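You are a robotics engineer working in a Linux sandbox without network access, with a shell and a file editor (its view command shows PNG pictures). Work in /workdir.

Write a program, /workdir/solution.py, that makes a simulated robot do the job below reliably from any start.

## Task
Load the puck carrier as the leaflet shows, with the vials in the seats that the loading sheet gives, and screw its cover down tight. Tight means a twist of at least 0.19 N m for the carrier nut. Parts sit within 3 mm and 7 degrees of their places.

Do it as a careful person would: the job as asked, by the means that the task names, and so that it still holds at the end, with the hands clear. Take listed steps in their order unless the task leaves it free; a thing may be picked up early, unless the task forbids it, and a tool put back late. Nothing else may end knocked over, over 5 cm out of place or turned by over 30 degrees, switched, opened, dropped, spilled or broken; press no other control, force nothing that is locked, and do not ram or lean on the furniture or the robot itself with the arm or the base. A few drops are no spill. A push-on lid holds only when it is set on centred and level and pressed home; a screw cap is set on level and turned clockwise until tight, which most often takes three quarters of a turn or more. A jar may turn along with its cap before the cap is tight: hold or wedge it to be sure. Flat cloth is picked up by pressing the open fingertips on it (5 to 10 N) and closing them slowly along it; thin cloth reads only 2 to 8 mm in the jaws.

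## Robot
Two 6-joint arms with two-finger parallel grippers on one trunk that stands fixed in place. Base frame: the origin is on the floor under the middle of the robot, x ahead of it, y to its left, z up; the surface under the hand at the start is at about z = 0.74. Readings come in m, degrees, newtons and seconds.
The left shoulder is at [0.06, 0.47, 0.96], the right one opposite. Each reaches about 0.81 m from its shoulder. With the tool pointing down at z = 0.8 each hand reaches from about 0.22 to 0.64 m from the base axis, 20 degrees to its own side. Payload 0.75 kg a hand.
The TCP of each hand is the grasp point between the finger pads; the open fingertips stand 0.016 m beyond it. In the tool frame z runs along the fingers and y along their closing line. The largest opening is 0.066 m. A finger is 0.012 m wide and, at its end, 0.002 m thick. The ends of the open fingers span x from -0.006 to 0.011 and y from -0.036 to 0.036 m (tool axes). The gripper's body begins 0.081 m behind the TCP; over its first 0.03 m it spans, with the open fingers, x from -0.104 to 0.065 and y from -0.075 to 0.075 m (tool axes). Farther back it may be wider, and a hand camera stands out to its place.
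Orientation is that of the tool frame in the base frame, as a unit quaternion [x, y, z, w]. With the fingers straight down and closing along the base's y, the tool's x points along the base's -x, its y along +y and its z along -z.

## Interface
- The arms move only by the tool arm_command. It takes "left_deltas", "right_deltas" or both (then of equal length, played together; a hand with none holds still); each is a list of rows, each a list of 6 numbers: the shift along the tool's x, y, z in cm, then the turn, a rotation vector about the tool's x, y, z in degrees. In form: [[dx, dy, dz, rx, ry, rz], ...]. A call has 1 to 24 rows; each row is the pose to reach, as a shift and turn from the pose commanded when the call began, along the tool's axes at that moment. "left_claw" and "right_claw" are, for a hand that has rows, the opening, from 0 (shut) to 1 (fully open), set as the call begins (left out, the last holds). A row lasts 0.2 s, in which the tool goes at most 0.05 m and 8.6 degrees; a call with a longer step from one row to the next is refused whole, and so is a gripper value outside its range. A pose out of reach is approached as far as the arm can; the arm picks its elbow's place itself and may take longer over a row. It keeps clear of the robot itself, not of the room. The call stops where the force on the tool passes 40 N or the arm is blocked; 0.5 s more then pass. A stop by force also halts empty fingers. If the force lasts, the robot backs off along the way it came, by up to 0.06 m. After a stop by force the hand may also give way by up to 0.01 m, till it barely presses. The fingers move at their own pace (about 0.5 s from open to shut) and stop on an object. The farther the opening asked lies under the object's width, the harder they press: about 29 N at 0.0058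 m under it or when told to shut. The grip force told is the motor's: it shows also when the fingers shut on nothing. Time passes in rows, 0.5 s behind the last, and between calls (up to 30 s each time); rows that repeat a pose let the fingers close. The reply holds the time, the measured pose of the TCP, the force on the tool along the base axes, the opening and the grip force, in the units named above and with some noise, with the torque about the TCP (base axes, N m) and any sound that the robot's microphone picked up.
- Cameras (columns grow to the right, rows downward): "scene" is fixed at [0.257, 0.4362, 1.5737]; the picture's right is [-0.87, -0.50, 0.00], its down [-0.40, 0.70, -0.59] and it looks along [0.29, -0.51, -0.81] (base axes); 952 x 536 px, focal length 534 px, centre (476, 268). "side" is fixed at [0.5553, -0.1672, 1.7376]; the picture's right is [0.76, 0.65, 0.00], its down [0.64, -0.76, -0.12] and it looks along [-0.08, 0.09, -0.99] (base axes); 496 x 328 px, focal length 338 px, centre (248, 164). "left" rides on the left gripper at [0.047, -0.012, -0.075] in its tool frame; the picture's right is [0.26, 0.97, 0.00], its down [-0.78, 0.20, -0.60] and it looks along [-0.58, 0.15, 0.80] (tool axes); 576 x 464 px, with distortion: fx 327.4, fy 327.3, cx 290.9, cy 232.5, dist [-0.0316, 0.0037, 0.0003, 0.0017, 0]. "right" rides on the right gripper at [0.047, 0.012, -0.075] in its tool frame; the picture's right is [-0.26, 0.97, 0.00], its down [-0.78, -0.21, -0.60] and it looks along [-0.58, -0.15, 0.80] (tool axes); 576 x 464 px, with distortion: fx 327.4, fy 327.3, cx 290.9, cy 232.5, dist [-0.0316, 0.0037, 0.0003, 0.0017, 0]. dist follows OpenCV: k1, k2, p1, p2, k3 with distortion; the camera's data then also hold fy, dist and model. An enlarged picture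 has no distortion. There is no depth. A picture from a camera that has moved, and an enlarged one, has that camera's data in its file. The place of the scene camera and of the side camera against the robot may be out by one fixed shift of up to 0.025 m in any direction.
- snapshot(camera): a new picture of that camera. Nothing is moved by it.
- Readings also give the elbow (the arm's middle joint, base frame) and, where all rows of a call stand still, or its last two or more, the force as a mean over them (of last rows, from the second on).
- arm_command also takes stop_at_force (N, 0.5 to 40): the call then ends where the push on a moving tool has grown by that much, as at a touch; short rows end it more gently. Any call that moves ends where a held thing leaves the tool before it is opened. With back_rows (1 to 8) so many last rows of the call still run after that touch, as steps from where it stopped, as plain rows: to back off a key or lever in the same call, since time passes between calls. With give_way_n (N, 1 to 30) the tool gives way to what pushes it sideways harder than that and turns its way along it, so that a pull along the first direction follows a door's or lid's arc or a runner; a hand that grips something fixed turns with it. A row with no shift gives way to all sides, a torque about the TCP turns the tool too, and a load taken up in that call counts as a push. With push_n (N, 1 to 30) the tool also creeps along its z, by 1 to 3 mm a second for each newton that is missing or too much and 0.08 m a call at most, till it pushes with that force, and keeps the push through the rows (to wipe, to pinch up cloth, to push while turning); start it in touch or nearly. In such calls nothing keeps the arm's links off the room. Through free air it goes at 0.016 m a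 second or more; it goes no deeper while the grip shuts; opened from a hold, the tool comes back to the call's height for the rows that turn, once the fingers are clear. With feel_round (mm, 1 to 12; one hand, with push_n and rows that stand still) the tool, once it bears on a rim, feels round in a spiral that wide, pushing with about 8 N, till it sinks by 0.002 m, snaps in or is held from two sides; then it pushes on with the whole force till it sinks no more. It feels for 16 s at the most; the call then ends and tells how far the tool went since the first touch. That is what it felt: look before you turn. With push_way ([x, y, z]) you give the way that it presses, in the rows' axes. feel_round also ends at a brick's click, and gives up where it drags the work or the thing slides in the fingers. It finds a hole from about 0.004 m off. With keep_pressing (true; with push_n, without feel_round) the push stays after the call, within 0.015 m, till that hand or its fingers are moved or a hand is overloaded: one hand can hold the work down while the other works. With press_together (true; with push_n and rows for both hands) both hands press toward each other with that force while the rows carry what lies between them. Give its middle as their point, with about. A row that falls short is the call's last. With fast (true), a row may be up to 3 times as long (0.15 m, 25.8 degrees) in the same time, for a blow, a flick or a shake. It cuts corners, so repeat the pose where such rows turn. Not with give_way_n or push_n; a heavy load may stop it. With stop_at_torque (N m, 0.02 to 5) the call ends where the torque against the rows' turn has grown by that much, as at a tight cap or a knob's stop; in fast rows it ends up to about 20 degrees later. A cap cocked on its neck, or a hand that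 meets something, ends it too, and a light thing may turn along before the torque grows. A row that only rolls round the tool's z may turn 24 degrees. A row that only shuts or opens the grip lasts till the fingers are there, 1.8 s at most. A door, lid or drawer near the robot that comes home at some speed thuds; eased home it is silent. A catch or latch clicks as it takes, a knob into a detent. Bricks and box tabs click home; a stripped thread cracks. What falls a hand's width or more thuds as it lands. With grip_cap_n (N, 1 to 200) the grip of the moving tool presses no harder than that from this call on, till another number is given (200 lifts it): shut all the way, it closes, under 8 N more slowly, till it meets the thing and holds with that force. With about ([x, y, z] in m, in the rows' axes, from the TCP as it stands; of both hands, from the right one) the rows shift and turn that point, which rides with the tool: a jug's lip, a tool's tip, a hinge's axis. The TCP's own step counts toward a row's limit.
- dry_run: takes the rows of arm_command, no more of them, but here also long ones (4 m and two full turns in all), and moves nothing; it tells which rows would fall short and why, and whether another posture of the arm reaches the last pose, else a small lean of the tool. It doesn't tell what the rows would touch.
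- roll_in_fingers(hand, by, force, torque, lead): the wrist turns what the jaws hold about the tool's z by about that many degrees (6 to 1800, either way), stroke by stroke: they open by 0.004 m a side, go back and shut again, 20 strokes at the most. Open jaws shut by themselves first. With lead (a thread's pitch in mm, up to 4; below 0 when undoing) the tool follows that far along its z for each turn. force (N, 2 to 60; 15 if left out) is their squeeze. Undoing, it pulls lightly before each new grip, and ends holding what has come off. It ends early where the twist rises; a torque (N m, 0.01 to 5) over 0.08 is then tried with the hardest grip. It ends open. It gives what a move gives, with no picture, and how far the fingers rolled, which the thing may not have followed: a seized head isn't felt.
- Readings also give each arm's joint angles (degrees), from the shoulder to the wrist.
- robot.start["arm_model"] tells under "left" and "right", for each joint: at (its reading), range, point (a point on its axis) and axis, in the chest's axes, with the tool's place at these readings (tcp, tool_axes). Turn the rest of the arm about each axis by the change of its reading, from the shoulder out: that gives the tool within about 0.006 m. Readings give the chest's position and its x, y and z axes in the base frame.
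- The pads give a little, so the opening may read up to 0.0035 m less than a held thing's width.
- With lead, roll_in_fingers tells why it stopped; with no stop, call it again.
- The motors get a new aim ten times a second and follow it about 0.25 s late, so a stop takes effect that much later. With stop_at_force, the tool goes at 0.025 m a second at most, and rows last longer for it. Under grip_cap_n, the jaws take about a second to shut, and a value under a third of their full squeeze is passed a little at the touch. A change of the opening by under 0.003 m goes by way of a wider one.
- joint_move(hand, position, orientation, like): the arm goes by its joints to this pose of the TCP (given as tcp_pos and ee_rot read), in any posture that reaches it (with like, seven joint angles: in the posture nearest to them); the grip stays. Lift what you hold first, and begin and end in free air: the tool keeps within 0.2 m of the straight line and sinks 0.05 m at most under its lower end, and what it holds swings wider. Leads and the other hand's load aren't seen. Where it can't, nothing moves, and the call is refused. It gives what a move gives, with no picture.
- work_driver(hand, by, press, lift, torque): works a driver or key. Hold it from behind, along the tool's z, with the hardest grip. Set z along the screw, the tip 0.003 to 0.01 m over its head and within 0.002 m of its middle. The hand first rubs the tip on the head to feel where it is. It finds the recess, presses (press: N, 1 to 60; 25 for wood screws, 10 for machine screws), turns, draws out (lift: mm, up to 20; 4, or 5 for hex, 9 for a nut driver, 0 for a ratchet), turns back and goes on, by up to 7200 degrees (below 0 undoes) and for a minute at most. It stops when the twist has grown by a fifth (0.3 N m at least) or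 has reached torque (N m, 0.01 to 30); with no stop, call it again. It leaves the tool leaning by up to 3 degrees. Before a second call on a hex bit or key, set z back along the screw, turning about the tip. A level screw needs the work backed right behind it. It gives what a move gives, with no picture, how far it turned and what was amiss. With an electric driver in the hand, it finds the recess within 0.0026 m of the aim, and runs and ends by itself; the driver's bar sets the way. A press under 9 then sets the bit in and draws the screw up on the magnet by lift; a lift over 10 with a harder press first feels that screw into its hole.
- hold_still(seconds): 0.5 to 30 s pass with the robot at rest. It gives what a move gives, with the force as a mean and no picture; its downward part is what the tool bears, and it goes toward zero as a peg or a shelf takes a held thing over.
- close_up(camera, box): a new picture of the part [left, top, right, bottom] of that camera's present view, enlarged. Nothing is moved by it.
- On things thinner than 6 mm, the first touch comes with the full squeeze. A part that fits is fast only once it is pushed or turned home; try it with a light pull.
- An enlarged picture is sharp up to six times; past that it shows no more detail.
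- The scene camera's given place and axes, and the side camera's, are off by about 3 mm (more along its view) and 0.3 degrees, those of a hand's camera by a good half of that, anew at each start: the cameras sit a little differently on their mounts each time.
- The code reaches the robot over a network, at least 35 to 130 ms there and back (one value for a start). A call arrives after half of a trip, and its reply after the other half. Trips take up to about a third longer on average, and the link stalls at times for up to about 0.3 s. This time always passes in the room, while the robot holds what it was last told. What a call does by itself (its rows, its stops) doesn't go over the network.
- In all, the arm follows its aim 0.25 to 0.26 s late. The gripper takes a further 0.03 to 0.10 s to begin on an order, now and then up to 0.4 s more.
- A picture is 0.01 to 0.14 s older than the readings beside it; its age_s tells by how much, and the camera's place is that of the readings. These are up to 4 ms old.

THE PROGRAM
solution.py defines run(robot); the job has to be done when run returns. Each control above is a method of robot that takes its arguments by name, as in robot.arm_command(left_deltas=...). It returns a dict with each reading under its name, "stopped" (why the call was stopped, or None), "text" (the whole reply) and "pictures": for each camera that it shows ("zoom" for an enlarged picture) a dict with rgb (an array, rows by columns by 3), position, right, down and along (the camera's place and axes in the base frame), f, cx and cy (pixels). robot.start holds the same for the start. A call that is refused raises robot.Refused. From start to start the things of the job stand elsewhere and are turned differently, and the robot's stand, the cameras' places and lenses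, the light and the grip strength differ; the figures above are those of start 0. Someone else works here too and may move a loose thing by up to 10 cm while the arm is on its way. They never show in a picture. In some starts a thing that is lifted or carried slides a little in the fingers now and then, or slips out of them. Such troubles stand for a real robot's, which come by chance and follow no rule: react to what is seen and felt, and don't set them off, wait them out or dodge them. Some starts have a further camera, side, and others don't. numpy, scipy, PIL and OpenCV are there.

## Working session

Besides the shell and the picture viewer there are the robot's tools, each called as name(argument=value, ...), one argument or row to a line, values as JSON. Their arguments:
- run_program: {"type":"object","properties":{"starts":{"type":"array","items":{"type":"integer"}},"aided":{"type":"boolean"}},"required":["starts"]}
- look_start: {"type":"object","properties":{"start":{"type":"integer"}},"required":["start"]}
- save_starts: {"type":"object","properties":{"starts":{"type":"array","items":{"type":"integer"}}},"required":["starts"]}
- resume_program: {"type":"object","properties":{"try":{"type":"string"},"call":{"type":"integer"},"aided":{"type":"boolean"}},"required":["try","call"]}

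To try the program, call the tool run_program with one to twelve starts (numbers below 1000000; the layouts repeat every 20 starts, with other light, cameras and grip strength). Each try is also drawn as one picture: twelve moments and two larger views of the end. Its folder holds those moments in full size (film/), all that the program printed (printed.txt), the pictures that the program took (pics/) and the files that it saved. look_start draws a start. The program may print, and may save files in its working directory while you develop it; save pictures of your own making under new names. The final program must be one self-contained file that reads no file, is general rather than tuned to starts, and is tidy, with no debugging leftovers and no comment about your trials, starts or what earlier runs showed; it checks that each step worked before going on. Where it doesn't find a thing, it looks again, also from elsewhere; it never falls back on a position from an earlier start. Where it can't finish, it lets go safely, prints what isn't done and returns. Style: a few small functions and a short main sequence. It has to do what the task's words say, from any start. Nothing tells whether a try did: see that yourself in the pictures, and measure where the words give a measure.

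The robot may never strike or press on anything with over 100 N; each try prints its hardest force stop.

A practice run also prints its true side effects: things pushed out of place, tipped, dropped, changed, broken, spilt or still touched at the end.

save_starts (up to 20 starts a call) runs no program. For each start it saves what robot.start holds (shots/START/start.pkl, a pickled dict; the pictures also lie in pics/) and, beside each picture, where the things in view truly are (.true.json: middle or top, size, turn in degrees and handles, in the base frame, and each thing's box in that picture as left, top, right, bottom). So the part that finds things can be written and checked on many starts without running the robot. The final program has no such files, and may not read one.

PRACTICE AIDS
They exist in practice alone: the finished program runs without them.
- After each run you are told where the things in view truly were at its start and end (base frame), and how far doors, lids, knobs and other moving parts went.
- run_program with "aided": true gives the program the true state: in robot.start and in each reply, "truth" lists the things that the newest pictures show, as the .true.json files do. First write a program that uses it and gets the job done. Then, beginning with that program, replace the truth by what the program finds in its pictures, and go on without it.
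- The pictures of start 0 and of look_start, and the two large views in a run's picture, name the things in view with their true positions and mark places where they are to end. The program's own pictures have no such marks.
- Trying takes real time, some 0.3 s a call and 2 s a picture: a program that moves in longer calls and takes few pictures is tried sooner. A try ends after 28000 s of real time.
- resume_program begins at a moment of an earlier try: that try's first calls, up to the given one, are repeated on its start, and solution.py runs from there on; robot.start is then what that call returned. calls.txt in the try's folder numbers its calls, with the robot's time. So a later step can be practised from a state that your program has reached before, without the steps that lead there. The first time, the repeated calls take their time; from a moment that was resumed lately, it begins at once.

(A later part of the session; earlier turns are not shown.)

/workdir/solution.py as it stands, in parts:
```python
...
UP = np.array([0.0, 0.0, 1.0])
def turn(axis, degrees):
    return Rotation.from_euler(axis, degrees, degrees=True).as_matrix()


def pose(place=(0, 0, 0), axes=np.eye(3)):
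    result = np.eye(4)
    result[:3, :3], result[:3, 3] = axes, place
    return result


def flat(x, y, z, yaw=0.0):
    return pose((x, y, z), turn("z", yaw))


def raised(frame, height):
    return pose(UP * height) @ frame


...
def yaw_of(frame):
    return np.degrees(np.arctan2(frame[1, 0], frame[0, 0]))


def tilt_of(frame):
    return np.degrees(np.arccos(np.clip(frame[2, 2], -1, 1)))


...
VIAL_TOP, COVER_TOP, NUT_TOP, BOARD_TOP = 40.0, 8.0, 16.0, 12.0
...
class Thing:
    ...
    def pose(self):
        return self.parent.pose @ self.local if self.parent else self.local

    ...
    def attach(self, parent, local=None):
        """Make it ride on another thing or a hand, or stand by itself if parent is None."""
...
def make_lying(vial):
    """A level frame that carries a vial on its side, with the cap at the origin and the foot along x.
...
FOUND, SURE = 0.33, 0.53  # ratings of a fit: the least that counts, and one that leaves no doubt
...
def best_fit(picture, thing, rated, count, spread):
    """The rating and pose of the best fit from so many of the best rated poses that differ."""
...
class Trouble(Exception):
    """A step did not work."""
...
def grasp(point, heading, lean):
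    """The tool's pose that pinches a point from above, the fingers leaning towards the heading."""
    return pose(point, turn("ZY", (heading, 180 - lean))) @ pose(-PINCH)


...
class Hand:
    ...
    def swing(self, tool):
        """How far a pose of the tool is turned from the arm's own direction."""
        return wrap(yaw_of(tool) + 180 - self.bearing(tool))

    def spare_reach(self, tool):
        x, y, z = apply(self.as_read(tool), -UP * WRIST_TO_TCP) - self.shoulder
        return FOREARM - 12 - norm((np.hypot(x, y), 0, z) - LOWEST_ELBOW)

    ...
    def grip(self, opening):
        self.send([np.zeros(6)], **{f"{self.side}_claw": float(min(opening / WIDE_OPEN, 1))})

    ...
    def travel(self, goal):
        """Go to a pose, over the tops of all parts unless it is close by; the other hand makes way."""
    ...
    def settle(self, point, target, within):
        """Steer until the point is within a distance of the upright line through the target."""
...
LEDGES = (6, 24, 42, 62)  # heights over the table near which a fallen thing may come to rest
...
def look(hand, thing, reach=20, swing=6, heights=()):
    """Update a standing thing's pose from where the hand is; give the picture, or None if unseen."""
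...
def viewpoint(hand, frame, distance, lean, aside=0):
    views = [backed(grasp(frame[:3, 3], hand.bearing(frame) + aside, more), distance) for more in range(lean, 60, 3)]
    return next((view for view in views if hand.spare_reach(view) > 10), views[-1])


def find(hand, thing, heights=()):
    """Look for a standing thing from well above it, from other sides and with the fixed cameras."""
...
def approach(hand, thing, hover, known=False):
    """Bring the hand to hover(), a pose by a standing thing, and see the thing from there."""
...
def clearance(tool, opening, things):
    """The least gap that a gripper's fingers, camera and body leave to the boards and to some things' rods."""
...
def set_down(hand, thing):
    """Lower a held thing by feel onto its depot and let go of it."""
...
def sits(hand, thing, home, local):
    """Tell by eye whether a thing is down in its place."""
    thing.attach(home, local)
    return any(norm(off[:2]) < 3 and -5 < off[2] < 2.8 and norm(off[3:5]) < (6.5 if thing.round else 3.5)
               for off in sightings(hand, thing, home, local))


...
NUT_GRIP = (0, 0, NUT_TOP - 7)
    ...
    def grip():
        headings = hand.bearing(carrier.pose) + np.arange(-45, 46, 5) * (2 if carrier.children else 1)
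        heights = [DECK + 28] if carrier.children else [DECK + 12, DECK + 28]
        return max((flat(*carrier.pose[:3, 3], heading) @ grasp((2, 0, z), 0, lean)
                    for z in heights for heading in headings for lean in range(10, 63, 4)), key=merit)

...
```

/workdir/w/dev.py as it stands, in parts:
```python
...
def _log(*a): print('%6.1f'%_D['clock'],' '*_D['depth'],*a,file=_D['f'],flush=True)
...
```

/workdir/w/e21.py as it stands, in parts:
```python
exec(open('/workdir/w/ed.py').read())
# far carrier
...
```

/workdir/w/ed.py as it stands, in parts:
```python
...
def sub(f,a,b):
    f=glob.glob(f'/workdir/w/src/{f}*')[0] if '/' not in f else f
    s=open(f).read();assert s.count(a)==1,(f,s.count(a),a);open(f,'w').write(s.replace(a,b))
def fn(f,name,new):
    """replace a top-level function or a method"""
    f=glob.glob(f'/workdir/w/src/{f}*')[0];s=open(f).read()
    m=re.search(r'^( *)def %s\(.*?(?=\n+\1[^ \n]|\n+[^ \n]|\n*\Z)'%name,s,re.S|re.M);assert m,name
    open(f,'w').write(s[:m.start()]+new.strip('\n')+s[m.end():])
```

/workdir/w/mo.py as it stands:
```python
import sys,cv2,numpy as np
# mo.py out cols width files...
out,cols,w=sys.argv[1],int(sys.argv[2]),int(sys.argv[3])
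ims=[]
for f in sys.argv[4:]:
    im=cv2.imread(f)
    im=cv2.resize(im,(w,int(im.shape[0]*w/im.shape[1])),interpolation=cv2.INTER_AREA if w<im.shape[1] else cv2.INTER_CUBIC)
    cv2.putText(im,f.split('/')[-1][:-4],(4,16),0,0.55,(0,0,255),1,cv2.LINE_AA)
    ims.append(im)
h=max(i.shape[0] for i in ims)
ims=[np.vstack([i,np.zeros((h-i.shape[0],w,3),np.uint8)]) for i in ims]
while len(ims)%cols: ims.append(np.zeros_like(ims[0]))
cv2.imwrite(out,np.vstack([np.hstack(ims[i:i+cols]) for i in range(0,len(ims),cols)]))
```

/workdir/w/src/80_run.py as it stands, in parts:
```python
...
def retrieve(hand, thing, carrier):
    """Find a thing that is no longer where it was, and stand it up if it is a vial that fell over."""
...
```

```bash
cd /workdir && cat w/src/60* w/src/70*
```

```text
# ---------------------------------------------------------------- handling things

SETTLED = (0.5, 0.5, 0.3, 0.2, 0.2, 0.7)  # how unsure the pose of a thing is that sits in its place
BODY_CORNERS = [(65, 0, -64), (-104, 0, -81)]  # what comes lowest when a gripper leans either way


def clearance(tool, opening, things):
    """The least gap that a gripper's fingers, camera and body leave to the boards and to some things' rods."""
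    gaps = list(apply(tool, BODY_CORNERS)[:, 2] - TABLE - BOARD_TOP)
    for thing in things:
        for x, y, radius, bottom, top in thing.rods:
            points = apply(inv(tool) @ thing.pose, np.linspace((x, y, bottom), (x, y, top), 12))
            to_camera = norm(points - np.clip(points, (51, -8, -81), (51, 8, -81)), axis=1) - 17
            gaps.append(np.min([finger_gap(points, opening), to_camera, points[:, 2] + 78]) - radius)
    return min(gaps)


def leaning(hand, frame, least):
    """A grasp of a frame's origin that leans along its x no more than the arm's reach asks for."""
    tools = [frame @ grasp((0, 0, 0), 0, lean) for lean in range(least, 45, 4)]
    return next((tool for tool in tools if hand.spare_reach(tool) > 0), tools[-1])


def reach_for(hand, thing, grip, above, known):
    """Lower the open fingers round a thing to grip(), a pose of the tool; tell if they get there."""
    def hover():  # the camera of a hand that leans far sees the thing only from farther back
        tool = raised(grip(), above)
        return pose(tool[:3, 2] * (5, 5, 0) * min(tilt_of(tool) - 140, 0)) @ tool

    approach(hand, thing.root(), hover, known)
    goal = grip()
    hand.grip(thing.width + 16)
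    hand.move(raised(goal, above - 5))
    leeway = (hand.opening - thing.width) / 5
    for height, within in ((16, leeway), (7, leeway + 1), (0, 1.1)):
        target = apply(raised(goal, height), PINCH)
        hand.settle(PINCH, target, within)
        if norm(target - apply(hand.pose, PINCH)) > within + 2.5:
            return False
    return True


def take_hold(hand, thing, grip, above, known=False):
    if reach_for(hand, thing, grip, above, known):
        hand.grip(0)
    if not hand.spans(thing):
        raise Trouble(f"the fingers missed the {thing.name}")


def let_go(hand, rise, gap=7):
    """Open the fingers a little, draw them up, and only then open them wide."""
    hand.grip(hand.opening + gap)
    hand.steer(PINCH, apply(hand.pose, PINCH) + UP * rise)
    hand.grip(WIDE_OPEN)


def pick_up(hand, thing, grip, known=False):
    if thing.parent is hand:
        return
    take_hold(hand, thing, grip, 28, known)
    thing.attach(hand)
    if thing.depot is None:
        thing.depot = thing.pose
    hand.steer(thing.local[:3, 3], thing.pose[:3, 3] + UP * 40, pace=4)
    if not hand.spans(thing):
        raise Trouble(f"the {thing.name} slipped from the fingers")


def set_down(hand, thing):
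    """Lower a held thing by feel onto its depot and let go of it."""
    foot = thing.local[:3, 3]
    hand.travel(raised(thing.depot, 25) @ inv(thing.local))
    for _ in range(12):
        left = hand.steer(foot, np.r_[thing.depot[:2, 3], thing.pose[2, 3] - 4])
        if left[2] < -2 and hand.force > 5:
            break
    hand.relax(left)
    thing.attach(None)
    thing.pose = thing.depot
    let_go(hand, 45, gap=16)


def stand_by(hand, thing, home, local, rank=0):
    """Post the idle hand where its camera has the freest view, or a lesser one, of a thing over its place."""
    def hidden(view):
        points, eye = apply(raised(place, 16), thing.edges[:, :3]), view @ hand.mount
        return round(6 * np.any([behind_rods(apply(inv(each.pose), points), (inv(each.pose) @ eye)[:3, 3], each.rods)
                                 for each in home.root().family() if each is not thing], axis=0).mean())

    place, outward = home.pose @ local, -np.sign(hand.shoulder[1])
    views = [viewpoint(hand, raised(place, 10), 180, 24, outward * aside) @ pose((80, 0, 0))
             for aside in (0, 15, 30, 45)]
    hand.travel(sorted(views, key=hidden)[rank])


def watch(hand, home, thing):
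    """A picture from the idle hand, with the camera placed by how the thing's home shows in it."""
    carrier = home.root()
    middle = pose((thing.pose + home.pose + carrier.pose)[:3, 3] / 3)
    picture = hand.picture(middle, max(thing.radius + 30, 90))
    seen = recognise(picture, carrier, 45, 12)
    if seen is None:
        return None
    picture.pose = carrier.pose @ inv(seen) @ picture.pose
    believed = home.pose
    if fit([picture], home, SETTLED, slack=0.8, alone=True) > FOUND:
        picture.pose = believed @ inv(home.pose) @ picture.pose
    home.pose = believed
    return picture


def sight(hand, thing, home, blind):
    """Measure with both cameras where a thing is against its home, and tell whether it was seen.

    Blind means that the thing hides its home from the camera of the hand that holds it.
    """
    own = None if blind else look(hand, home.root())
    if own:
        fit([own], home, SETTLED, slack=0.8, alone=True)
    pictures = [picture for picture in (own, watch(hand.other, home, thing)) if picture]
    for picture in pictures:
        picture.blockers += home.root().family()
    held, guess, results = thing.parent is hand, thing.local, [(FOUND, thing.pose)]
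    reach = 30 if held and not own else 6
    for pivot in (0, 10, -10, 20, -20) if held else (0,):  # a held thing may have swung between the pads
        for picture in pictures:
            thing.local = pose(PINCH, turn("y", pivot)) @ pose(-PINCH) @ guess
            thing.pose = locate(picture, thing, reach, 10 * (not thing.round), (*[reach / 3] * 3, 3, 3, 3))[1]
            results.append((fit(pictures, thing, (2, 2, 2, 3, 3, 2)) - abs(pivot) / 300, thing.pose))
        rating, thing.pose = max(results, key=lambda result: result[0])
        if rating > FOUND + 0.1:
            break
    return rating > FOUND


def sightings(hand, thing, home, local, blind=False):
    """Yield how a thing is shifted and turned against a pose on its home, as seen from post after post."""
    guess = thing.local
    for rank in range(3):
        if rank:
            stand_by(hand.other, thing, home, local, rank)
        thing.local = guess
        if sight(hand, thing, home, blind):
            yield step_of(inv(home.pose @ local) @ thing.pose)


def offset(hand, thing, home, local, blind=False):
    """The first sighting of a thing that is held or is on its home."""
    if thing.parent is hand and not hand.spans(thing):
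        raise Trouble(f"the {thing.name} slipped from the fingers")
    off = next(sightings(hand, thing, home, local, blind), None)
    if off is None:
        raise Trouble(f"the {thing.name} is not to be seen at its place")
    return off


def line_up(hand, thing, home, local, blind, turning):
    """Bring a held thing to a pose just over its home, checking by eye until it is there."""
    for _ in range(5):
        off, goal = offset(hand, thing, home, local, blind), home.pose @ local
        askew = norm(off[3:5]) > 2.2 if thing.round else norm(off[3:5]) > 1.3 or abs(off[5]) > 50 / thing.radius
        if askew and turning:
            hand.move(raised(goal, 6) @ inv(thing.local), pace=8)
        close = norm(off[:2]) < 2.5 and abs(off[2]) < 8 and not (askew and turning)
        hand.settle(thing.local[:3, 3], goal[:3, 3], 0.55 if close else 1.3)
        if close:
            return


def ease_in(hand, thing, goal):
    """Lower a held thing in short steps through a pose where it may catch."""
    before = np.inf
    for _ in range(6):
        height = thing.pose[2, 3] - goal[2, 3]
        if height < -3:
            return
        hand.steer(thing.local[:3, 3], raised(goal, height - (3.5 if height < before - 1.2 else 1))[:3, 3])
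        before = height


def get_through(hand, thing, home, mouth, blind, threaded):
    """Take a held thing past a point of its home where it may catch, and see that it got by."""
    for attempt in range(5):
        line_up(hand, thing, home, raised(mouth, 3), blind, turning=attempt or not threaded)
        ease_in(hand, thing, home.pose @ mouth)
        off = offset(hand, thing, home, mouth, blind)
        if off[2] < -0.8 and norm(off[3:5]) < (7 if thing.round else 2.6):
            return
        hand.settle(thing.local[:3, 3], raised(home.pose @ mouth, 7)[:3, 3], 3)
        if not thing.round:  # a wide thing that catches tips towards the side where it has room
            mouth = mouth @ pose((np.clip(off[4] / 4, -0.8, 0.8), 0, 0))
    raise Trouble(f"the {thing.name} does not go in")


def put_in(hand, thing, home, local, mouths, blind=False):
    """Carry a held thing to its place on its home, by way of the points over it where it may catch."""
    stand_by(hand.other, thing, home, local)
    hand.travel(raised(home.pose @ local @ pose(mouths[0]), 20) @ inv(thing.local))
    for passed, mouth in enumerate(mouths):
        get_through(hand, thing, home, local @ pose(mouth), blind, threaded=passed)
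    hand.push(thing.local[:3, 3], raised(home.pose @ local, -6)[:3, 3])


def sits(hand, thing, home, local):
    """Tell by eye whether a thing is down in its place."""
    thing.attach(home, local)
    return any(norm(off[:2]) < 3 and -5 < off[2] < 2.8 and norm(off[3:5]) < (6.5 if thing.round else 3.5)
               for off in sightings(hand, thing, home, local))


def leave(hand, thing, home, local):
    """Let go of a thing, draw the hand up and check that the thing sits in its place."""
    thing.attach(None)
    let_go(hand, 45)
    if not sits(hand, thing, home, local):
        thing.attach(None)
        raise Trouble(f"the {thing.name} does not sit in its place")


def draw_back(hand, unload=False):
    """After a trouble, note what the hand has lost, let go of what it does not carry, and lift it."""
    for thing in hand.children:
        if not hand.spans(thing):
            thing.attach(None)
            thing.pose = flat(*thing.pose[:2, 3], TABLE + LEDGES[0], yaw_of(thing.pose))
    rise = np.clip(TRAVEL_HEIGHT - hand.pose[2, 3], 0, 70)
    if not hand.children:
        return let_go(hand, rise)
    hand.steer(PINCH, apply(hand.pose, PINCH) + UP * rise)
    if unload:
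        set_down(hand, hand.children[0])


# ---------------------------------------------------------------- the steps

WORK_SPOT = np.array([325.0, 5.0])  # where both hands reach the whole carrier from above
NUT_GRIP = (0, 0, NUT_TOP - 7)
LEAD_IN = 4.8  # how far the nut slides onto the stud before its thread begins
STROKE_END = 142
FIRM_TWIST, LEAST_TWIST = 0.28, 0.23  # N m as read, which includes the wrist's own friction


def pull_carrier(hand, carrier, spot):
    """Slide the carrier some way towards a spot, held low on its post with a pad facing the pull."""
    def merit(tool):
        facing = abs(tool[:2, 1] @ unit(spot - carrier.pose[:2, 3]))
        askew = 0 if carrier.children else np.degrees(np.arccos(min(facing, 1)))
        return (min(clearance(tool, 26, carrier.family()), 5) + min(hand.spare_reach(tool) - 2, 0)
                - askew / 8 + tilt_of(tool) / 10 - apply(tool, PINCH)[2] / 2.5)

    def grip():
        headings = hand.bearing(carrier.pose) + np.arange(-45, 46, 5) * (2 if carrier.children else 1)
        heights = [DECK + 28] if carrier.children else [DECK + 12, DECK + 28]
        return max((flat(*carrier.pose[:3, 3], heading) @ grasp((2, 0, z), 0, lean)
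                    for z in heights for heading in headings for lean in range(10, 63, 4)), key=merit)

    take_hold(hand, carrier, grip, 70)
    way, held = spot - carrier.pose[:2, 3], inv(hand.pose) @ carrier.pose
    hand.push(PINCH, apply(hand.pose, PINCH) + np.r_[unit(way) * (min(norm(way), 120) + 30), 0], pace=7)
    carrier.pose = flat(*(hand.pose @ held)[:2, 3], TABLE, yaw_of(hand.pose @ held))
    let_go(hand, 70, gap=16)
    if not look(hand, carrier, 25, 60):
        find(hand, carrier)


def draw_near(hand, carrier, lane, within):
    """Slide the carrier, hand over hand, along the lane between the boards to the work spot."""
    for _ in range(8):
        if norm(WORK_SPOT - carrier.pose[:2, 3]) < within:
            return
        if carrier.pose[0, 3] > 500:
            hand = min(hand, hand.other, key=lambda each: norm(each.shoulder - carrier.pose[:3, 3]))
        hand.other.park()
        pull_carrier(hand, carrier, np.array([WORK_SPOT[0] + 50, lane]) if carrier.pose[0, 3] > 450 else WORK_SPOT)
        hand = hand.other
    raise Trouble("the carrier does not come within reach")


def load_puck(hand, puck, carrier, well):
    def strain(held):
        return max(abs(hand.swing(place @ held) + 20) for place in (puck.pose, carrier.pose @ well))

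    holds = [grasp((0, 0, PUCK_TOP - 6), heading, 8) for heading in (0, 180)]
    pick_up(hand, puck, lambda: puck.pose @ min(holds, key=strain))
    mouths = [(x, 0, z - WELL_FLOOR) for x, z in ((-2.5, PIN_TOP), (-0.5, POST_TOP), (0.3, DECK))]
    put_in(hand, puck, carrier, well, mouths, blind=True)
    leave(hand, puck, carrier, well)


def load_vial(hand, vial, puck, seat):
    def grip():
        vial.pose = flat(*vial.pose[:3, 3], hand.bearing(vial.pose))
        return leaning(hand, vial.pose @ pose(UP * (VIAL_TOP - 7)), 20)

    def merit(local):
        tool = puck.pose @ local @ inv(vial.local)
        return (min(clearance(tool, 18, puck.root().family()), 6) + min(hand.spare_reach(raised(tool, 90)), 0)
                - abs(hand.swing(tool)) / 40)

    pick_up(hand, vial, grip, known=True)
    ahead = hand.bearing(puck.pose @ seat) - yaw_of(puck.pose)
    local = max((seat @ flat(0, 0, 0, ahead + aside) for aside in range(-80, 61, 10)), key=merit)
    stand_by(hand.other, vial, puck, seat)
    approach(hand, puck.root(), lambda: raised(puck.pose @ local, STUD_TOP - 4) @ inv(vial.local), known=True)
    put_in(hand, vial, puck, local, [UP * (PUCK_TOP - SEAT_FLOOR)])
    leave(hand, vial, puck, local)


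def stand_up(hand, vial, carrier):
    """Find a vial that has fallen over, lay it out on its depot and tip it upright there."""
    def merit(tool):
        return (min(clearance(tool, 28, [carrier, *vial.twins]), 4) + min(hand.spare_reach(tool) - 5, 0)
                - abs(hand.swing(tool)) / 40 + tilt_of(tool) / 10)

    def grip():
        return max((lying.pose @ grasp((x, 0, 7 + abs(lean) / 15), heading, lean) for x in (12, -2, 26)
                    for heading in (0, 180) for lean in range(-24, 41, 8)), key=merit)

    lying = make_lying(vial)
    find(hand, lying, LEDGES[:2])
    pick_up(hand, lying, grip, known=True)
    set_down(hand, lying)
    pick_up(hand, lying, lambda: lying.pose @ grasp((1, 0, 9.5), 0, 45))
    vial.attach(hand)
    lying.attach(None)
    set_down(hand, vial)


def fit_cover(hand, cover, carrier, local):
    def handy_end(frame):
        return flat(0, 0, 0, 180 * (abs(wrap(yaw_of(frame) - hand.bearing(frame) + 30)) > 90))

    def grip():
        cover.pose = cover.pose @ handy_end(cover.pose)
        return leaning(hand, cover.pose @ pose(UP * COVER_TOP / 2), 20)

    pick_up(hand, cover, grip)
    carrier.faint, carrier.fading = cover.faint, 0.7  # from now on it shows through the cover
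    local = local @ handy_end(carrier.pose)
    put_in(hand, cover, carrier, local, [UP * (z - POST_TOP) for z in (STUD_TOP, PIN_TOP - 2)])
    leave(hand, cover, carrier, local)


def nut_grip(hand, nut):
    nut.pose = flat(*nut.pose[:3, 3], hand.bearing(nut.pose))
    return nut.pose @ grasp(NUT_GRIP, 0, 0)


def set_nut(hand, nut, carrier, local):
    """Set the nut level on its stud and start its thread."""
    pick_up(hand, nut, lambda: nut_grip(hand, nut))
    local = local @ flat(0, 0, 0, hand.other.bearing(carrier.pose) - 170 - yaw_of(carrier.pose))
    put_in(hand, nut, carrier, local, [UP * LEAD_IN])
    hand.roll(STROKE_END - hand.joints[5], 12, sink=2, stop_at_torque=0.12)
    nut.attach(None)
    hand.grip(44)
    hand.roll(-hand.joints[5], 23)
    leave(hand, nut, carrier, local)


def tighten(hand):
    """Turn on in small steps until the twist is firm; give the greatest twist that lasted."""
    greatest = before = 0
    for _ in range(7):
        twist = hand.roll(4, 5)[f"{hand.side}_moment"][2]
        greatest, before = max(greatest, (before + twist) / 2), twist
        if greatest > FIRM_TWIST:
            break
    return greatest


def screw_down(hand, nut, carrier):
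    """Run the nut down its stud stroke by stroke and tighten it on the cover."""
    seat, twists = flat(0, 0, POST_TOP + COVER_TOP), [0]
    stand_by(hand.other, nut, carrier, seat)
    reach_for(hand, nut, lambda: nut_grip(hand, nut), 28, known=True)
    for _ in range(18):
        hand.grip(44)
        hand.roll(7 * len(twists) - STROKE_END - hand.joints[5], 23)
        height = offset(hand, nut, carrier, seat)[2]
        hand.settle(PINCH, apply(nut.pose, NUT_GRIP), 1)
        hand.grip(0)
        if not hand.roll(STROKE_END - hand.joints[5], 12, sink=2, stop_at_torque=0.12)["stopped"]:
            continue
        if height > 2.8:
            hand.roll(-STROKE_END - hand.joints[5], 12)
            continue
        twists.append(tighten(hand))
        if max(twists) > (FIRM_TWIST if len(twists) < 6 else LEAST_TWIST):
            let_go(hand, 45)
            if sits(hand, nut, carrier, seat):
                return
            break
    raise Trouble("the nut does not get tight on the cover")
```

```bash
cd /workdir && cat w/src/80*; cat w/dev.py; cat w/x_drop.py; cat w/build.sh; cat w/lib.py; ls runs/021_start1 runs/021_start1/raw | tail -30
```

```text
# ---------------------------------------------------------------- the job

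def persist(hand, step, regain=None):
    """Carry out a step; after a trouble draw the hands back, regain the overview and begin it anew."""
    for attempt in range(8):
        try:
            if attempt:
                draw_back(hand, unload=attempt > 1)
                draw_back(hand.other)
            if attempt and regain:
                regain()
            return step()
        except Trouble as trouble:
            print(f"Trouble: {trouble}.")
    raise Trouble("a step fails again and again")


def retrieve(hand, thing, carrier):
    """Find a thing that is no longer where it was, and stand it up if it is a vial that fell over."""
    if not thing.twins:
        return find(hand, thing, LEDGES)
    for aside in (0, 25):
        hand.travel(viewpoint(hand, raised(thing.pose, thing.face), 100, 5, aside))
        if look(hand, thing, 15, 0, LEDGES[:2]) or look(hand, thing, 110, 0, LEDGES[:1]):
            return
    stand_up(hand, thing, carrier)


def install(step, hand, thing, home, local):
    """Get a thing into its place on its home, though it may slip or things may be moved."""
    def regain():
        carrier, last_seen = home.root(), flat(*thing.pose[:3, 3], yaw_of(thing.pose))
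        if hand.children:
            return find(hand.other, carrier)
        arrived = norm((last_seen - home.pose @ local)[:2, 3]) < 30
        find(hand, carrier)
        draw_near(hand, carrier, WORK_SPOT[1], 45)
        if arrived:
            stand_by(hand.other, thing, home, local)
            find(hand, carrier)
        if not (arrived and sits(hand, thing, home, local)):
            thing.attach(None)
            thing.pose = last_seen
            retrieve(hand, thing, carrier)

    persist(hand, lambda: thing.parent is home or step(hand, thing, home, local), regain)


def take_stock(robot):
    """The parts, placed roughly by the fixed cameras; the faint ones are sought beside the pucks."""
    def place(thing, near, height, reach):
        thing.pose = flat(*np.mean([other.pose[:2, 3] for other in near] or [(500, 0)], axis=0), TABLE + height)
        survey(robot, thing, reach)
        return thing

    carrier, board = place(make_carrier(), [], 0, 400), place(make_board(), [], 0, 400)
    pucks = {colour: place(make_puck(colour), [], BOARD_TOP, 400) for colour in WELLS}
    cover = place(make_cover(), pucks.values(), BOARD_TOP + 7, 200)
    nut = place(make_nut(), [cover, *pucks.values()], BOARD_TOP, 110)
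    return carrier, board, pucks, cover, nut


def load_carrier(robot, left, right):
    """Do the job, yielding the name of each stage as it is done."""
    for hand in (left, right):
        hand.park()
        calibrate(hand)
    carrier, board, pucks, cover, nut = take_stock(robot)
    entries = persist(right, lambda: read_board(right, board))
    persist(right, lambda: draw_near(right, carrier, (board.pose[1, 3] + nut.pose[1, 3]) / 2, 22))
    for colour, puck in pucks.items():
        install(load_puck, left, puck, carrier, WELLS[colour])
    yield "pucks"
    for puck, seat, colour in entries:
        vial = next(vial for vial in board.children if vial.name == f"{colour} vial")
        install(load_vial, right, vial, pucks[puck], flat(*seat, SEAT_FLOOR))
    yield "vials"
    install(fit_cover, left, cover, carrier, flat(0, 0, POST_TOP))
    yield "cover"
    install(set_nut, left, nut, carrier, flat(0, 0, STUD_TOP - LEAD_IN))
    persist(left, lambda: screw_down(left, nut, carrier))
    yield "nut"


def run(robot):
    left, right = Hand(robot, "left"), Hand(robot, "right")
    left.other, right.other = right, left
    to_do = ["pucks", "vials", "cover", "nut"]
    try:
        for stage in load_carrier(robot, left, right):
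            to_do.remove(stage)
        print("The carrier is loaded and its nut is tight.")
    except (Trouble, robot.Refused) as trouble:
        print(f"Giving up, since {trouble}. Not done: {', '.join(to_do)}.")
    for hand in (left, right):
        with suppress(Trouble, robot.Refused):
            draw_back(hand, unload=True)
            hand.park()


# ================================================================ DEV
import os as _os, time as _time, pickle as _pickle, traceback as _tb
cv2.setNumThreads(1)
np.set_printoptions(precision=1,suppress=True,linewidth=250)
_D=dict(depth=0,clock=0,n=0,f=None,inloc=0,calls=[],k=0,robot=None)
def _log(*a): print('%6.1f'%_D['clock'],' '*_D['depth'],*a,file=_D['f'],flush=True)
def _v(a): return '['+' '.join('%.1f'%x for x in np.ravel(a))+']'
def _s(a):
    if isinstance(a,Thing): return a.name
    if isinstance(a,Hand): return a.side
    if isinstance(a,Picture): return 'P%d'%a.id
    if isinstance(a,np.ndarray): return _v([*a[:3,3],yaw_of(a),tilt_of(a)]) if a.shape==(4,4) else _v(a)
    if isinstance(a,float): return '%.2f'%a
    if isinstance(a,(list,tuple)): return '('+','.join(map(_s,a))+')'
    return '' if callable(a) else str(a)[:30]
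_STEPS='install load_puck load_vial fit_cover set_nut screw_down recover regain'.split()
def _trace(f,name):
    def g(*a,**k):
        _log(name,*map(_s,a),*(['@call',len(_D['calls']),_save(name,[x for x in a if not callable(x)],{})] if name in _STEPS else []));_D['depth']+=1
        try:
            r=f(*a,**k)
            if r is not None and not isinstance(r,Picture): _log('->',_s(r))
            return r
        except Exception as e:
            if not getattr(e,'logged',0): _log('!!',repr(e));e.logged=1
            raise
        finally: _D['depth']-=1
    return g
_pi=Picture.__init__
def _pinit(s,d,*a):
    _pi(s,d,*a);s.data=d;s.id=-1
    if not any(d is x for x in _D['robot'].start['pictures'].values()):
        _D['n']+=1;s.id=_D['n'];cv2.imwrite('raw/%03d.png'%s.id,d['rgb'][:,:,::-1])
Picture.__init__=_pinit
def _flatten(o,memo):
    if isinstance(o,(Thing,Hand,Picture)):
        if id(o) not in memo:
            d=memo[id(o)]={'@':type(o).__name__}
            d.update({k:_flatten(v,memo) for k,v in vars(o).items() if k not in('robot','tone','data','ov')})
        return memo[id(o)]
    if isinstance(o,(list,tuple)): return type(o)(_flatten(x,memo) for x in o)
    return o
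def _save(name,a,k):
    _D['k']+=1;_pickle.dump((name,_flatten(a,{}),k),open('raw/c%04d.pkl'%_D['k'],'wb'));return 'c%d'%_D['k']
def _draw(p,t,r,alone=False):
    if not hasattr(p,'ov'): p.ov={}
    p.ov[t.name]=(p.pixels(t.pose,outline(p,t,alone)[:,:3]),r)
    im=np.ascontiguousarray(p.data['rgb'][:,:,::-1]).copy()
    for i,(n,(Q,r)) in enumerate(p.ov.items()):
        c=[(0,255,0),(255,0,255),(0,0,255),(255,255,0)][i%4]
        for q in Q: cv2.circle(im,tuple(int(v) for v in q*16),10,c,-1,cv2.LINE_AA,4)
        cv2.putText(im,'%s %.2f'%(n,r),(4,im.shape[0]-8-18*i),0,.55,c,1,cv2.LINE_AA)
    cv2.imwrite('ov/%03d.jpg'%p.id,im)
_fit,_locate=fit,locate
def fit(ps,t,*a,**k):
    if _D['inloc']: return _fit(ps,t,*a,**k)
    c=_save('fit',(ps,t,*a),k);g=t.pose;r=_fit(ps,t,*a,**k)
    _log('fit',c,_s(ps),t.name,'r=%.2f'%r,'d',_v(step_of(inv(g)@t.pose)))
    for p in ps: _draw(p,t,r,k.get('alone',False))
    return r
def locate(p,t,*a,**k):
    c=_save('locate',(p,t,*a),k);g=t.pose;_D['inloc']=1;t0=_time.process_time()
    r,F=_locate(p,t,*a,**k);_D['inloc']=0
    _log('locate',c,_s(p),t.name,a[:2],'r=%.2f'%r,_s(F),'d',_v(step_of(inv(g)@F)),'%.1fs'%(_time.process_time()-t0))
    t.pose=F;_draw(p,t,r);t.pose=g
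    return r,F
for _n in 'retrieve get_through offset sits draw_back set_down install stand_by ease_in set_nut tighten pull_carrier regain survey calibrate find approach read_board take_hold let_go pick_up sight line_up lower put_in leave draw_near load_puck load_vial fit_cover fit_nut screw_down seated recover stand_up find_vial feel_in give_up press_home check_load set_aside'.split():
    if _n in globals(): globals()[_n]=_trace(globals()[_n],_n)
for _n in('settle','move','push'): setattr(Hand,_n,_trace(getattr(Hand,_n),_n))
_st=Hand.steer
def _steer(s,p,t,*a,**k):
    w=t-apply(s.pose,p);r=_st(s,p,t,*a,**k);_log('steer',_v(w),'left',_v(r),'F',_v(_D['calls'][-1][2][s.side+'_wrist_force']),'w %.1f'%s.opening,'pl',*(s.play[:3]*100).round().astype(int));return r
Hand.steer=_steer
class _R:
    def __init__(s,r): s.r=r;s.start=r.start;s.Refused=r.Refused
    def __getattr__(s,n):
        def f(**k):
            r=getattr(s.r,n)(**k);_D['clock']=r.get('clock',_D['clock'])
            _D['calls'].append((n,k,{a:b for a,b in r.items() if a!='pictures'}))
            extra=[l for l in r['text'].split('\n') if not l.startswith(('clock','left_','right_','chest','stops so far','left joints','right joints'))] if n not in('snapshot','close_up') else []
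            if extra or r.get('stopped'): _log('TEXT',n,r.get('stopped'),extra)
            for h in('left','right'):
                if h+'_claw' in k: _log('claw call#%d'%len(_D['calls']),'%.1f -> %.1f'%(k[h+'_claw']*66,r[h+'_gripper_width']*1e3),r[h+'_gripper_force'])
            return r
        return f
_run=run
def run(robot):
    for d in('raw','ov'): _os.makedirs(d,exist_ok=True)
    _D['f']=open('log.txt','w');_D['robot']=robot
    try: _run(_R(robot))
    except Trouble as e: print("TROUBLE",e)
    except Exception: _log(_tb.format_exc()[-900:]);print(_tb.format_exc()[-200:])
    finally: _pickle.dump(_D['calls'],open('calls.pkl','wb'));_log('cpu',_time.process_time())
def _restore(robot,run,k):
    name,a,kw=_pickle.load(open(f'/workdir/runs/{run}/raw/c%04d.pkl'%k,'rb'));memo={}
    st=dict(robot.start);st['pictures']={}
    for c in('left','right','scene','side'):
        try: r=robot.snapshot(camera=c);st['pictures'][c]=r['pictures'][c];st.update({x:y for x,y in r.items() if x!='pictures'})
        except robot.Refused: pass
    robot.start=st
    def un(o):
        if isinstance(o,dict) and '@' in o:
            if id(o) in memo or o['@']=='Picture': return memo.get(id(o))
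            if o['@']=='Thing':
                w=o['name'].split();t=memo[id(o)]=globals()['make_'+w[-1]](*w[:1]*(w[-1] in('puck','vial')))
                for k in('parent','local','children','twins','depot'): t.__dict__[k]=un(o[k])
                return t
            t=memo[id(o)]=Hand(robot,o['side'])
            for k in('skew','mount','trail','children','other'): t.__dict__[k]=un(o[k])
            return t
        if isinstance(o,(list,tuple)): return type(o)(un(x) for x in o)
        return o
    return un(a)
def load_carrier(robot,left,right):
    for hand in (left, right):
        hand.park()
    calibrate(right)
    board=make_board();board.pose=flat(520,-280,TABLE);survey(robot,board,100)
    read_board(right,board)
    for vial in list(board.children):
        def grip():
            vial.pose = flat(*vial.pose[:3, 3], right.bearing(vial.pose))
            return leaning(right, vial.pose @ pose(UP * (VIAL_TOP - 7)), 20)
        pick_up(right,vial,grip,known=True)
        right.grip(20);vial.attach(None);let_go(right,45)
    right.park();right.travel(viewpoint(right,board.pose,220,0));right.picture()
    yield 'pucks'
#!/bin/bash
cd /workdir; cat w/src/[0-8]*.py > solution.py; [ "$1" = final ] || cat w/dev.py >> solution.py; python3 -c "import ast;ast.parse(open('solution.py').read())"
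import glob,pickle,sys,time,os
for _f in sorted(glob.glob('/workdir/w/src/[0-8]*.py')): exec(compile(open(_f).read(),_f,'exec'))
np.set_printoptions(precision=2,suppress=True,linewidth=200)
def tool(r,h): return pose(np.array(r[h+'_tcp_pos'])*1000,Rotation.from_quat(r[h+'_ee_rot']).as_matrix())
class FakeHand:
    def __init__(s,r,h,d): s.pose=tool(r,h);s.mount=inv(s.pose)@camera_pose(d);s.children=[];s.opening=r[h+'_gripper_width']*1000
def draw(rgb,pic,ths,s=1,all=False):
    im=cv2.resize(np.ascontiguousarray(rgb[:,:,::-1]),None,fx=s,fy=s,interpolation=cv2.INTER_CUBIC)
    for t in ths:
        for q in pic.pixels(t.pose,(t.edges if all else outline(pic,t))[:,:3]): cv2.circle(im,tuple(int(v) for v in np.clip((q+.5)*s-.5,-99,9999)*16),12,(0,255,0),-1,cv2.LINE_AA,4)
    return im
def grid(ims,c,out='/workdir/w/a.png',w=None):
    w=w or ims[0].shape[1];h=int(w*ims[0].shape[0]/ims[0].shape[1])
    ims=[cv2.resize(i,(w,h),interpolation=cv2.INTER_AREA) for i in ims]
    while len(ims)%c: ims.append(ims[0]*0)
    cv2.imwrite(out,np.vstack([np.hstack(ims[i:i+c]) for i in range(0,len(ims),c)]))
def remake(name):
    w=name.split()
    if w[0]=='fallen': return make_lying(make_vial(w[1]))
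    return {'carrier':make_carrier,'cover':make_cover,'nut':make_nut,'board':make_board}[w[-1]]() if w[-1] in('carrier','cover','nut','board') else make_puck(w[0]) if w[-1]=='puck' else make_vial(w[0]) if w[-1]=='vial' else None
def load_case(run,k):
    """-> name,args,kwargs with fresh models"""
    d=f'/workdir/runs/{run}/raw/';name,a,kw=pickle.load(open(d+'c%04d.pkl'%k,'rb'));memo={}
    def un(o):
        if isinstance(o,dict) and '@' in o:
            if id(o) in memo: return memo[id(o)]
            c=o['@']
            if c=='Thing':
                t=remake(o['name']);fresh=t is not None;t=t or Thing.__new__(Thing);memo[id(o)]=t
                for k,v in o.items():
                    if k!='@' and (not fresh or k in('parent','local','children','twins')): t.__dict__[k]=un(v)
                return t
            if c=='Hand':
                t=memo[id(o)]=Hand.__new__(Hand)
                for k,v in o.items():
                    if k!='@': t.__dict__[k]=un(v)
                return t
            rgb=cv2.imread(d+'%03d.png'%o['id'])[:,:,::-1]
            P=o['pose']
            t=memo[id(o)]=Picture(dict(rgb=rgb,f=o['focal'][0],fy=o['focal'][1],cx=o['centre'][0]+.5,cy=o['centre'][1]+.5,dist=o['distortion'],position=P[:3,3]/1000,right=P[:3,0],down=P[:3,1],along=P[:3,2]))
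            t.hands=un(o['hands']);t.rgb=rgb;t.id=o['id']
            return t
        if isinstance(o,(list,tuple)): return type(o)(un(x) for x in o)
        return o
    return name,un(a),kw
def cases(run,pat=''):
    import re
    return [(int(m[1]),l.strip()) for l in open(f'/workdir/runs/{run}/log.txt') for m in [re.search(r'(?:fit|locate) c(\d+) ',l)] if m and re.search(pat,l)]
def crop(p,frame,pt,mm,ths,n=420,gain=1):
    c=p.pixels(frame,np.array(pt,float));s=n/(mm*p.scale(frame@pose(pt)))
    M=np.array([[s,0,n/2-s*c[0]],[0,s,n/2-s*c[1]]]);im=cv2.warpAffine(np.ascontiguousarray(p.rgb[:,:,::-1]),M,(n,n),flags=cv2.INTER_CUBIC)
    if gain!=1: im=np.clip((im-np.median(im))*gain+128,0,255).astype('u1')
    for t,col in zip(ths,[(0,255,0),(255,0,255),(0,255,255)]):
        for q in p.pixels(t.pose,outline(p,t,True)[:,:3]): cv2.circle(im,tuple(int(v*16) for v in np.clip(M@np.r_[q,1],-99,9999)),14,col,-1,cv2.LINE_AA,4)
    return im
013.png
014.png
015.png
016.png
017.png
018.png
019.png
020.png
c0001.pkl
c0002.pkl
c0003.pkl
c0004.pkl
c0005.pkl
c0006.pkl
c0007.pkl
c0008.pkl
c0009.pkl
c0010.pkl
c0011.pkl
c0012.pkl
c0013.pkl
c0014.pkl
c0015.pkl
c0016.pkl
c0017.pkl
c0018.pkl
c0019.pkl
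c0020.pkl
c0021.pkl
c0022.pkl
```

```bash
cd /workdir && python3 w/mo.py w/a.png 2 800 $(ls runs/021_start1/raw/*.png | tail -1) $(ls runs/021_start2/raw/*.png | tail -1); ls runs/021_start1
```

```text
calls.pkl
calls.txt
film
film.png
log.txt
ov
pics
printed.txt
raw
solution.py
```

View /workdir/w/a.png

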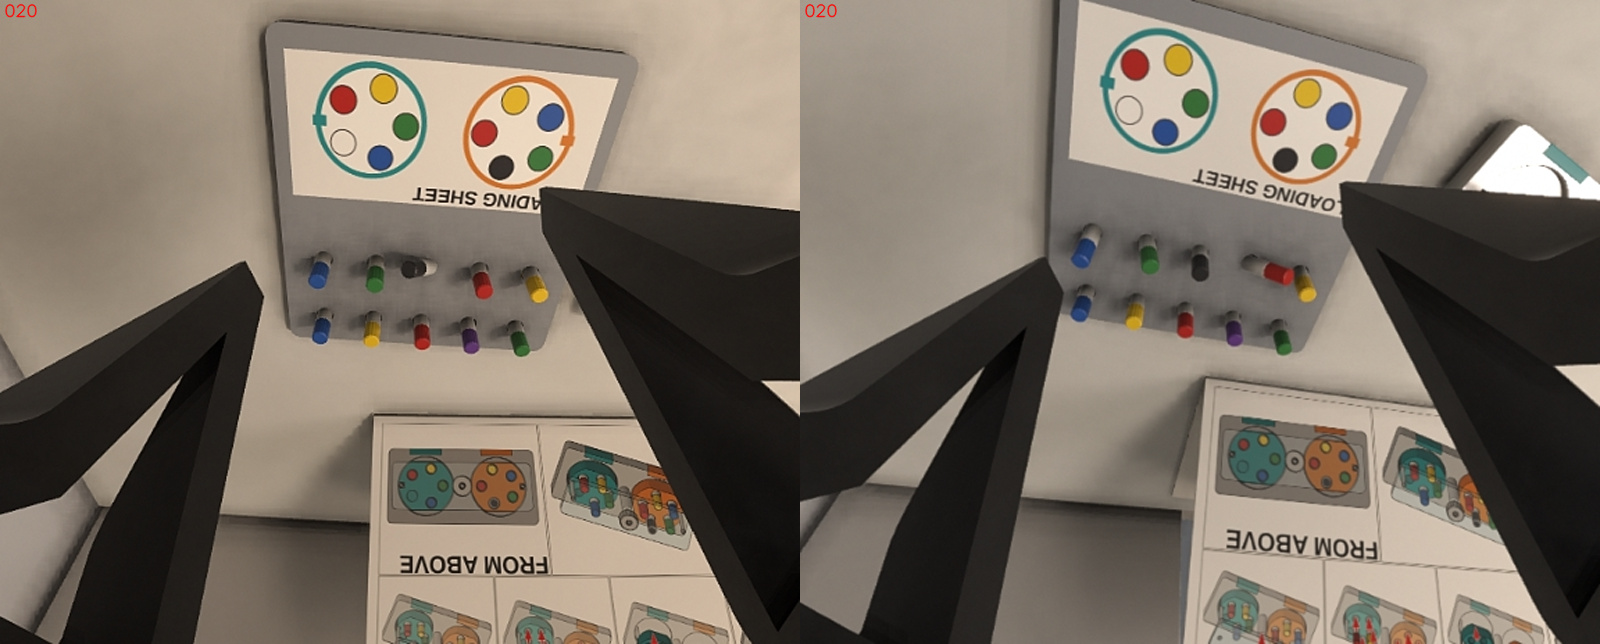

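```bash
cd /workdir && cat w/ed.py && cp -r w/src w/src_021 && cat > w/e22.py <<'EOF'
exec(open('/workdir/w/ed.py').read())
fn('70','stand_up','''def handiest(hand, tools, neighbours):
    """The pose of the tool that best keeps clear of some things, within reach and upright."""
    return max(tools, key=lambda tool: min(clearance(tool, 28, neighbours), 4) + min(hand.spare_reach(tool) - 5, 0)
               - abs(hand.swing(tool)) / 40 - max(abs(hand.swing(tool)) - 120, 0) + tilt_of(tool) / 10)


def lodged(hand, vial, board, slot):
    """Tell whether a vial shows in its slot, upright or leaning on the rim; if so, note its pose."""
    picture = approach(hand, board, lambda: viewpoint(hand, raised(board.pose @ slot, vial.face), 60, 5), True)
    leans = [flat(0, 0, 0, heading) @ pose((-1, 0, 4.5), turn("y", 32)) for heading in range(0, 360, 12)]
    guess, poses = vial.pose, [(0, board.pose @ slot @ lean) for lean in [np.eye(4), *leans]]
    rating, seen = best_fit(picture, vial, poses, len(poses), (0.7, 0.7, 0.7, 3, 3, 1))
    vial.attach(board if rating > FOUND else None)
    vial.pose = seen if rating > FOUND else guess
    return rating > FOUND


def stand_up(hand, vial, neighbours):
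    """Find a vial that has fallen over, lay it out on its depot and tip it upright there."""
    lying = make_lying(vial)
    holds = [grasp((x, 0, 7 + abs(lean) / 15), heading, lean)
             for x in (12, -2, 26) for heading in (0, 180) for lean in range(-24, 41, 8)]
    find(hand, lying, LEDGES[:2])
    pick_up(hand, lying, lambda: handiest(hand, lying.pose @ holds, neighbours), known=True)
    set_down(hand, lying)
    pick_up(hand, lying, lambda: lying.pose @ grasp((1, 0, 9.5), 0, 45))
    vial.attach(hand)
    lying.attach(None)
    set_down(hand, vial)


def retrieve_vial(hand, vial, board, slot, carrier):
    """Find a vial that got lost, and leave it upright or in the hand."""
    neighbours = [carrier, *vial.twins]
    if not lodged(hand, vial, board, slot):
        for aside in (0, 25):
            hand.travel(viewpoint(hand, raised(vial.pose, vial.face), 100, 5, aside))
            if look(hand, vial, 15, 0, LEDGES[:2]) or look(hand, vial, 110, 0, LEDGES[:1]):
                return
        stand_up(hand, vial, neighbours)
    elif tilt_of(vial.pose) > 12:
        holds = [grasp(VIAL_GRIP, heading, lean) for heading in range(0, 360, 20) for lean in (10, 20, 30)]
        hold = inv(vial.pose) @ handiest(hand, vial.pose @ holds, neighbours)
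        pick_up(hand, vial, lambda: vial.pose @ hold, known=True)
        vial.local = vial.local @ flat(0, 0, 0, yaw_of(hold) + 180)
''')
sub('70','NUT_GRIP = (0, 0, NUT_TOP - 7)','VIAL_GRIP, NUT_GRIP = (0, 0, VIAL_TOP - 7), (0, 0, NUT_TOP - 7)')
sub('70','vial.pose @ pose(UP * (VIAL_TOP - 7))','vial.pose @ pose(VIAL_GRIP)')
import re
p='/workdir/w/src/80_run.py';s=open(p).read()
s=re.sub(r'def retrieve\(.*?\n\n\n','',s,flags=re.S,count=1)
s=s.replace('''        if not (arrived and sits(hand, thing, home, local)):
            thing.attach(None)
            thing.pose = last_seen
            retrieve(hand, thing, carrier)

''','''        if arrived and sits(hand, thing, home, local):
            return
        thing.attach(None)
        thing.pose = last_seen
        if board:
            retrieve_vial(hand, thing, board, slot, carrier)
        else:
            find(hand, thing, LEDGES)

    board, slot = thing.parent, thing.local
''')
open(p,'w').write(s)
EOF
python3 w/e22.py && sed -i "s/'retrieve get_through/'retrieve_vial lodged get_through/" w/dev.py && cat > w/x_slip.py <<'EOF'
_pu=pick_up;_seen=set();_rng=np.random.default_rng(int(_os.getcwd().__hash__()%1000))
_OFF=[4,9,5,14,6,4.5,25,5.5,7]
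def pick_up(hand,thing,grip,known=False):
    _pu(hand,thing,grip,known)
    if thing.name.endswith('vial') and not thing.name.startswith('fallen') and id(thing) not in _seen:
        d=_OFF[len(_seen)];_seen.add(id(thing));a=_rng.uniform(0,6.28)
        hand.settle(thing.local[:3,3],thing.pose[:3,3]+d*np.array([np.cos(a),np.sin(a),0]),1)
        _log('!! DROP',thing.name,d,int(np.degrees(a)));hand.grip(22);hand.grip(0)
        raise Trouble('test drop %s %s'%(thing.name,d))
_fc=fit_cover
def fit_cover(*a): raise RuntimeError('stop')
EOF
w/build.sh && python3 w/names.py solution.py; cat w/x_slip.py >> solution.py
```

```text
import glob,re
def sub(f,a,b):
    f=glob.glob(f'/workdir/w/src/{f}*')[0] if '/' not in f else f
    s=open(f).read();assert s.count(a)==1,(f,s.count(a),a);open(f,'w').write(s.replace(a,b))
def fn(f,name,new):
    """replace a top-level function or a method"""
    f=glob.glob(f'/workdir/w/src/{f}*')[0];s=open(f).read()
    m=re.search(r'^( *)def %s\(.*?(?=\n+\1[^ \n]|\n+[^ \n]|\n*\Z)'%name,s,re.S|re.M);assert m,name
    open(f,'w').write(s[:m.start()]+new.strip('\n')+s[m.end():])
undefined set()
unused {'_', '_restore', '__getattr__', 'kw'}
```

```bash
cd /workdir && python3 - <<'EOF'
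exec(open('/workdir/w/ed.py').read())
sub('70','for heading in range(0, 360, 20) for lean in (10, 20, 30)]','for heading in (0, 20, -20, 180) for lean in (10, 20, 30, 40)]')
EOF
w/build.sh; cat w/x_slip.py >> solution.py
```

```text
(no output)
```

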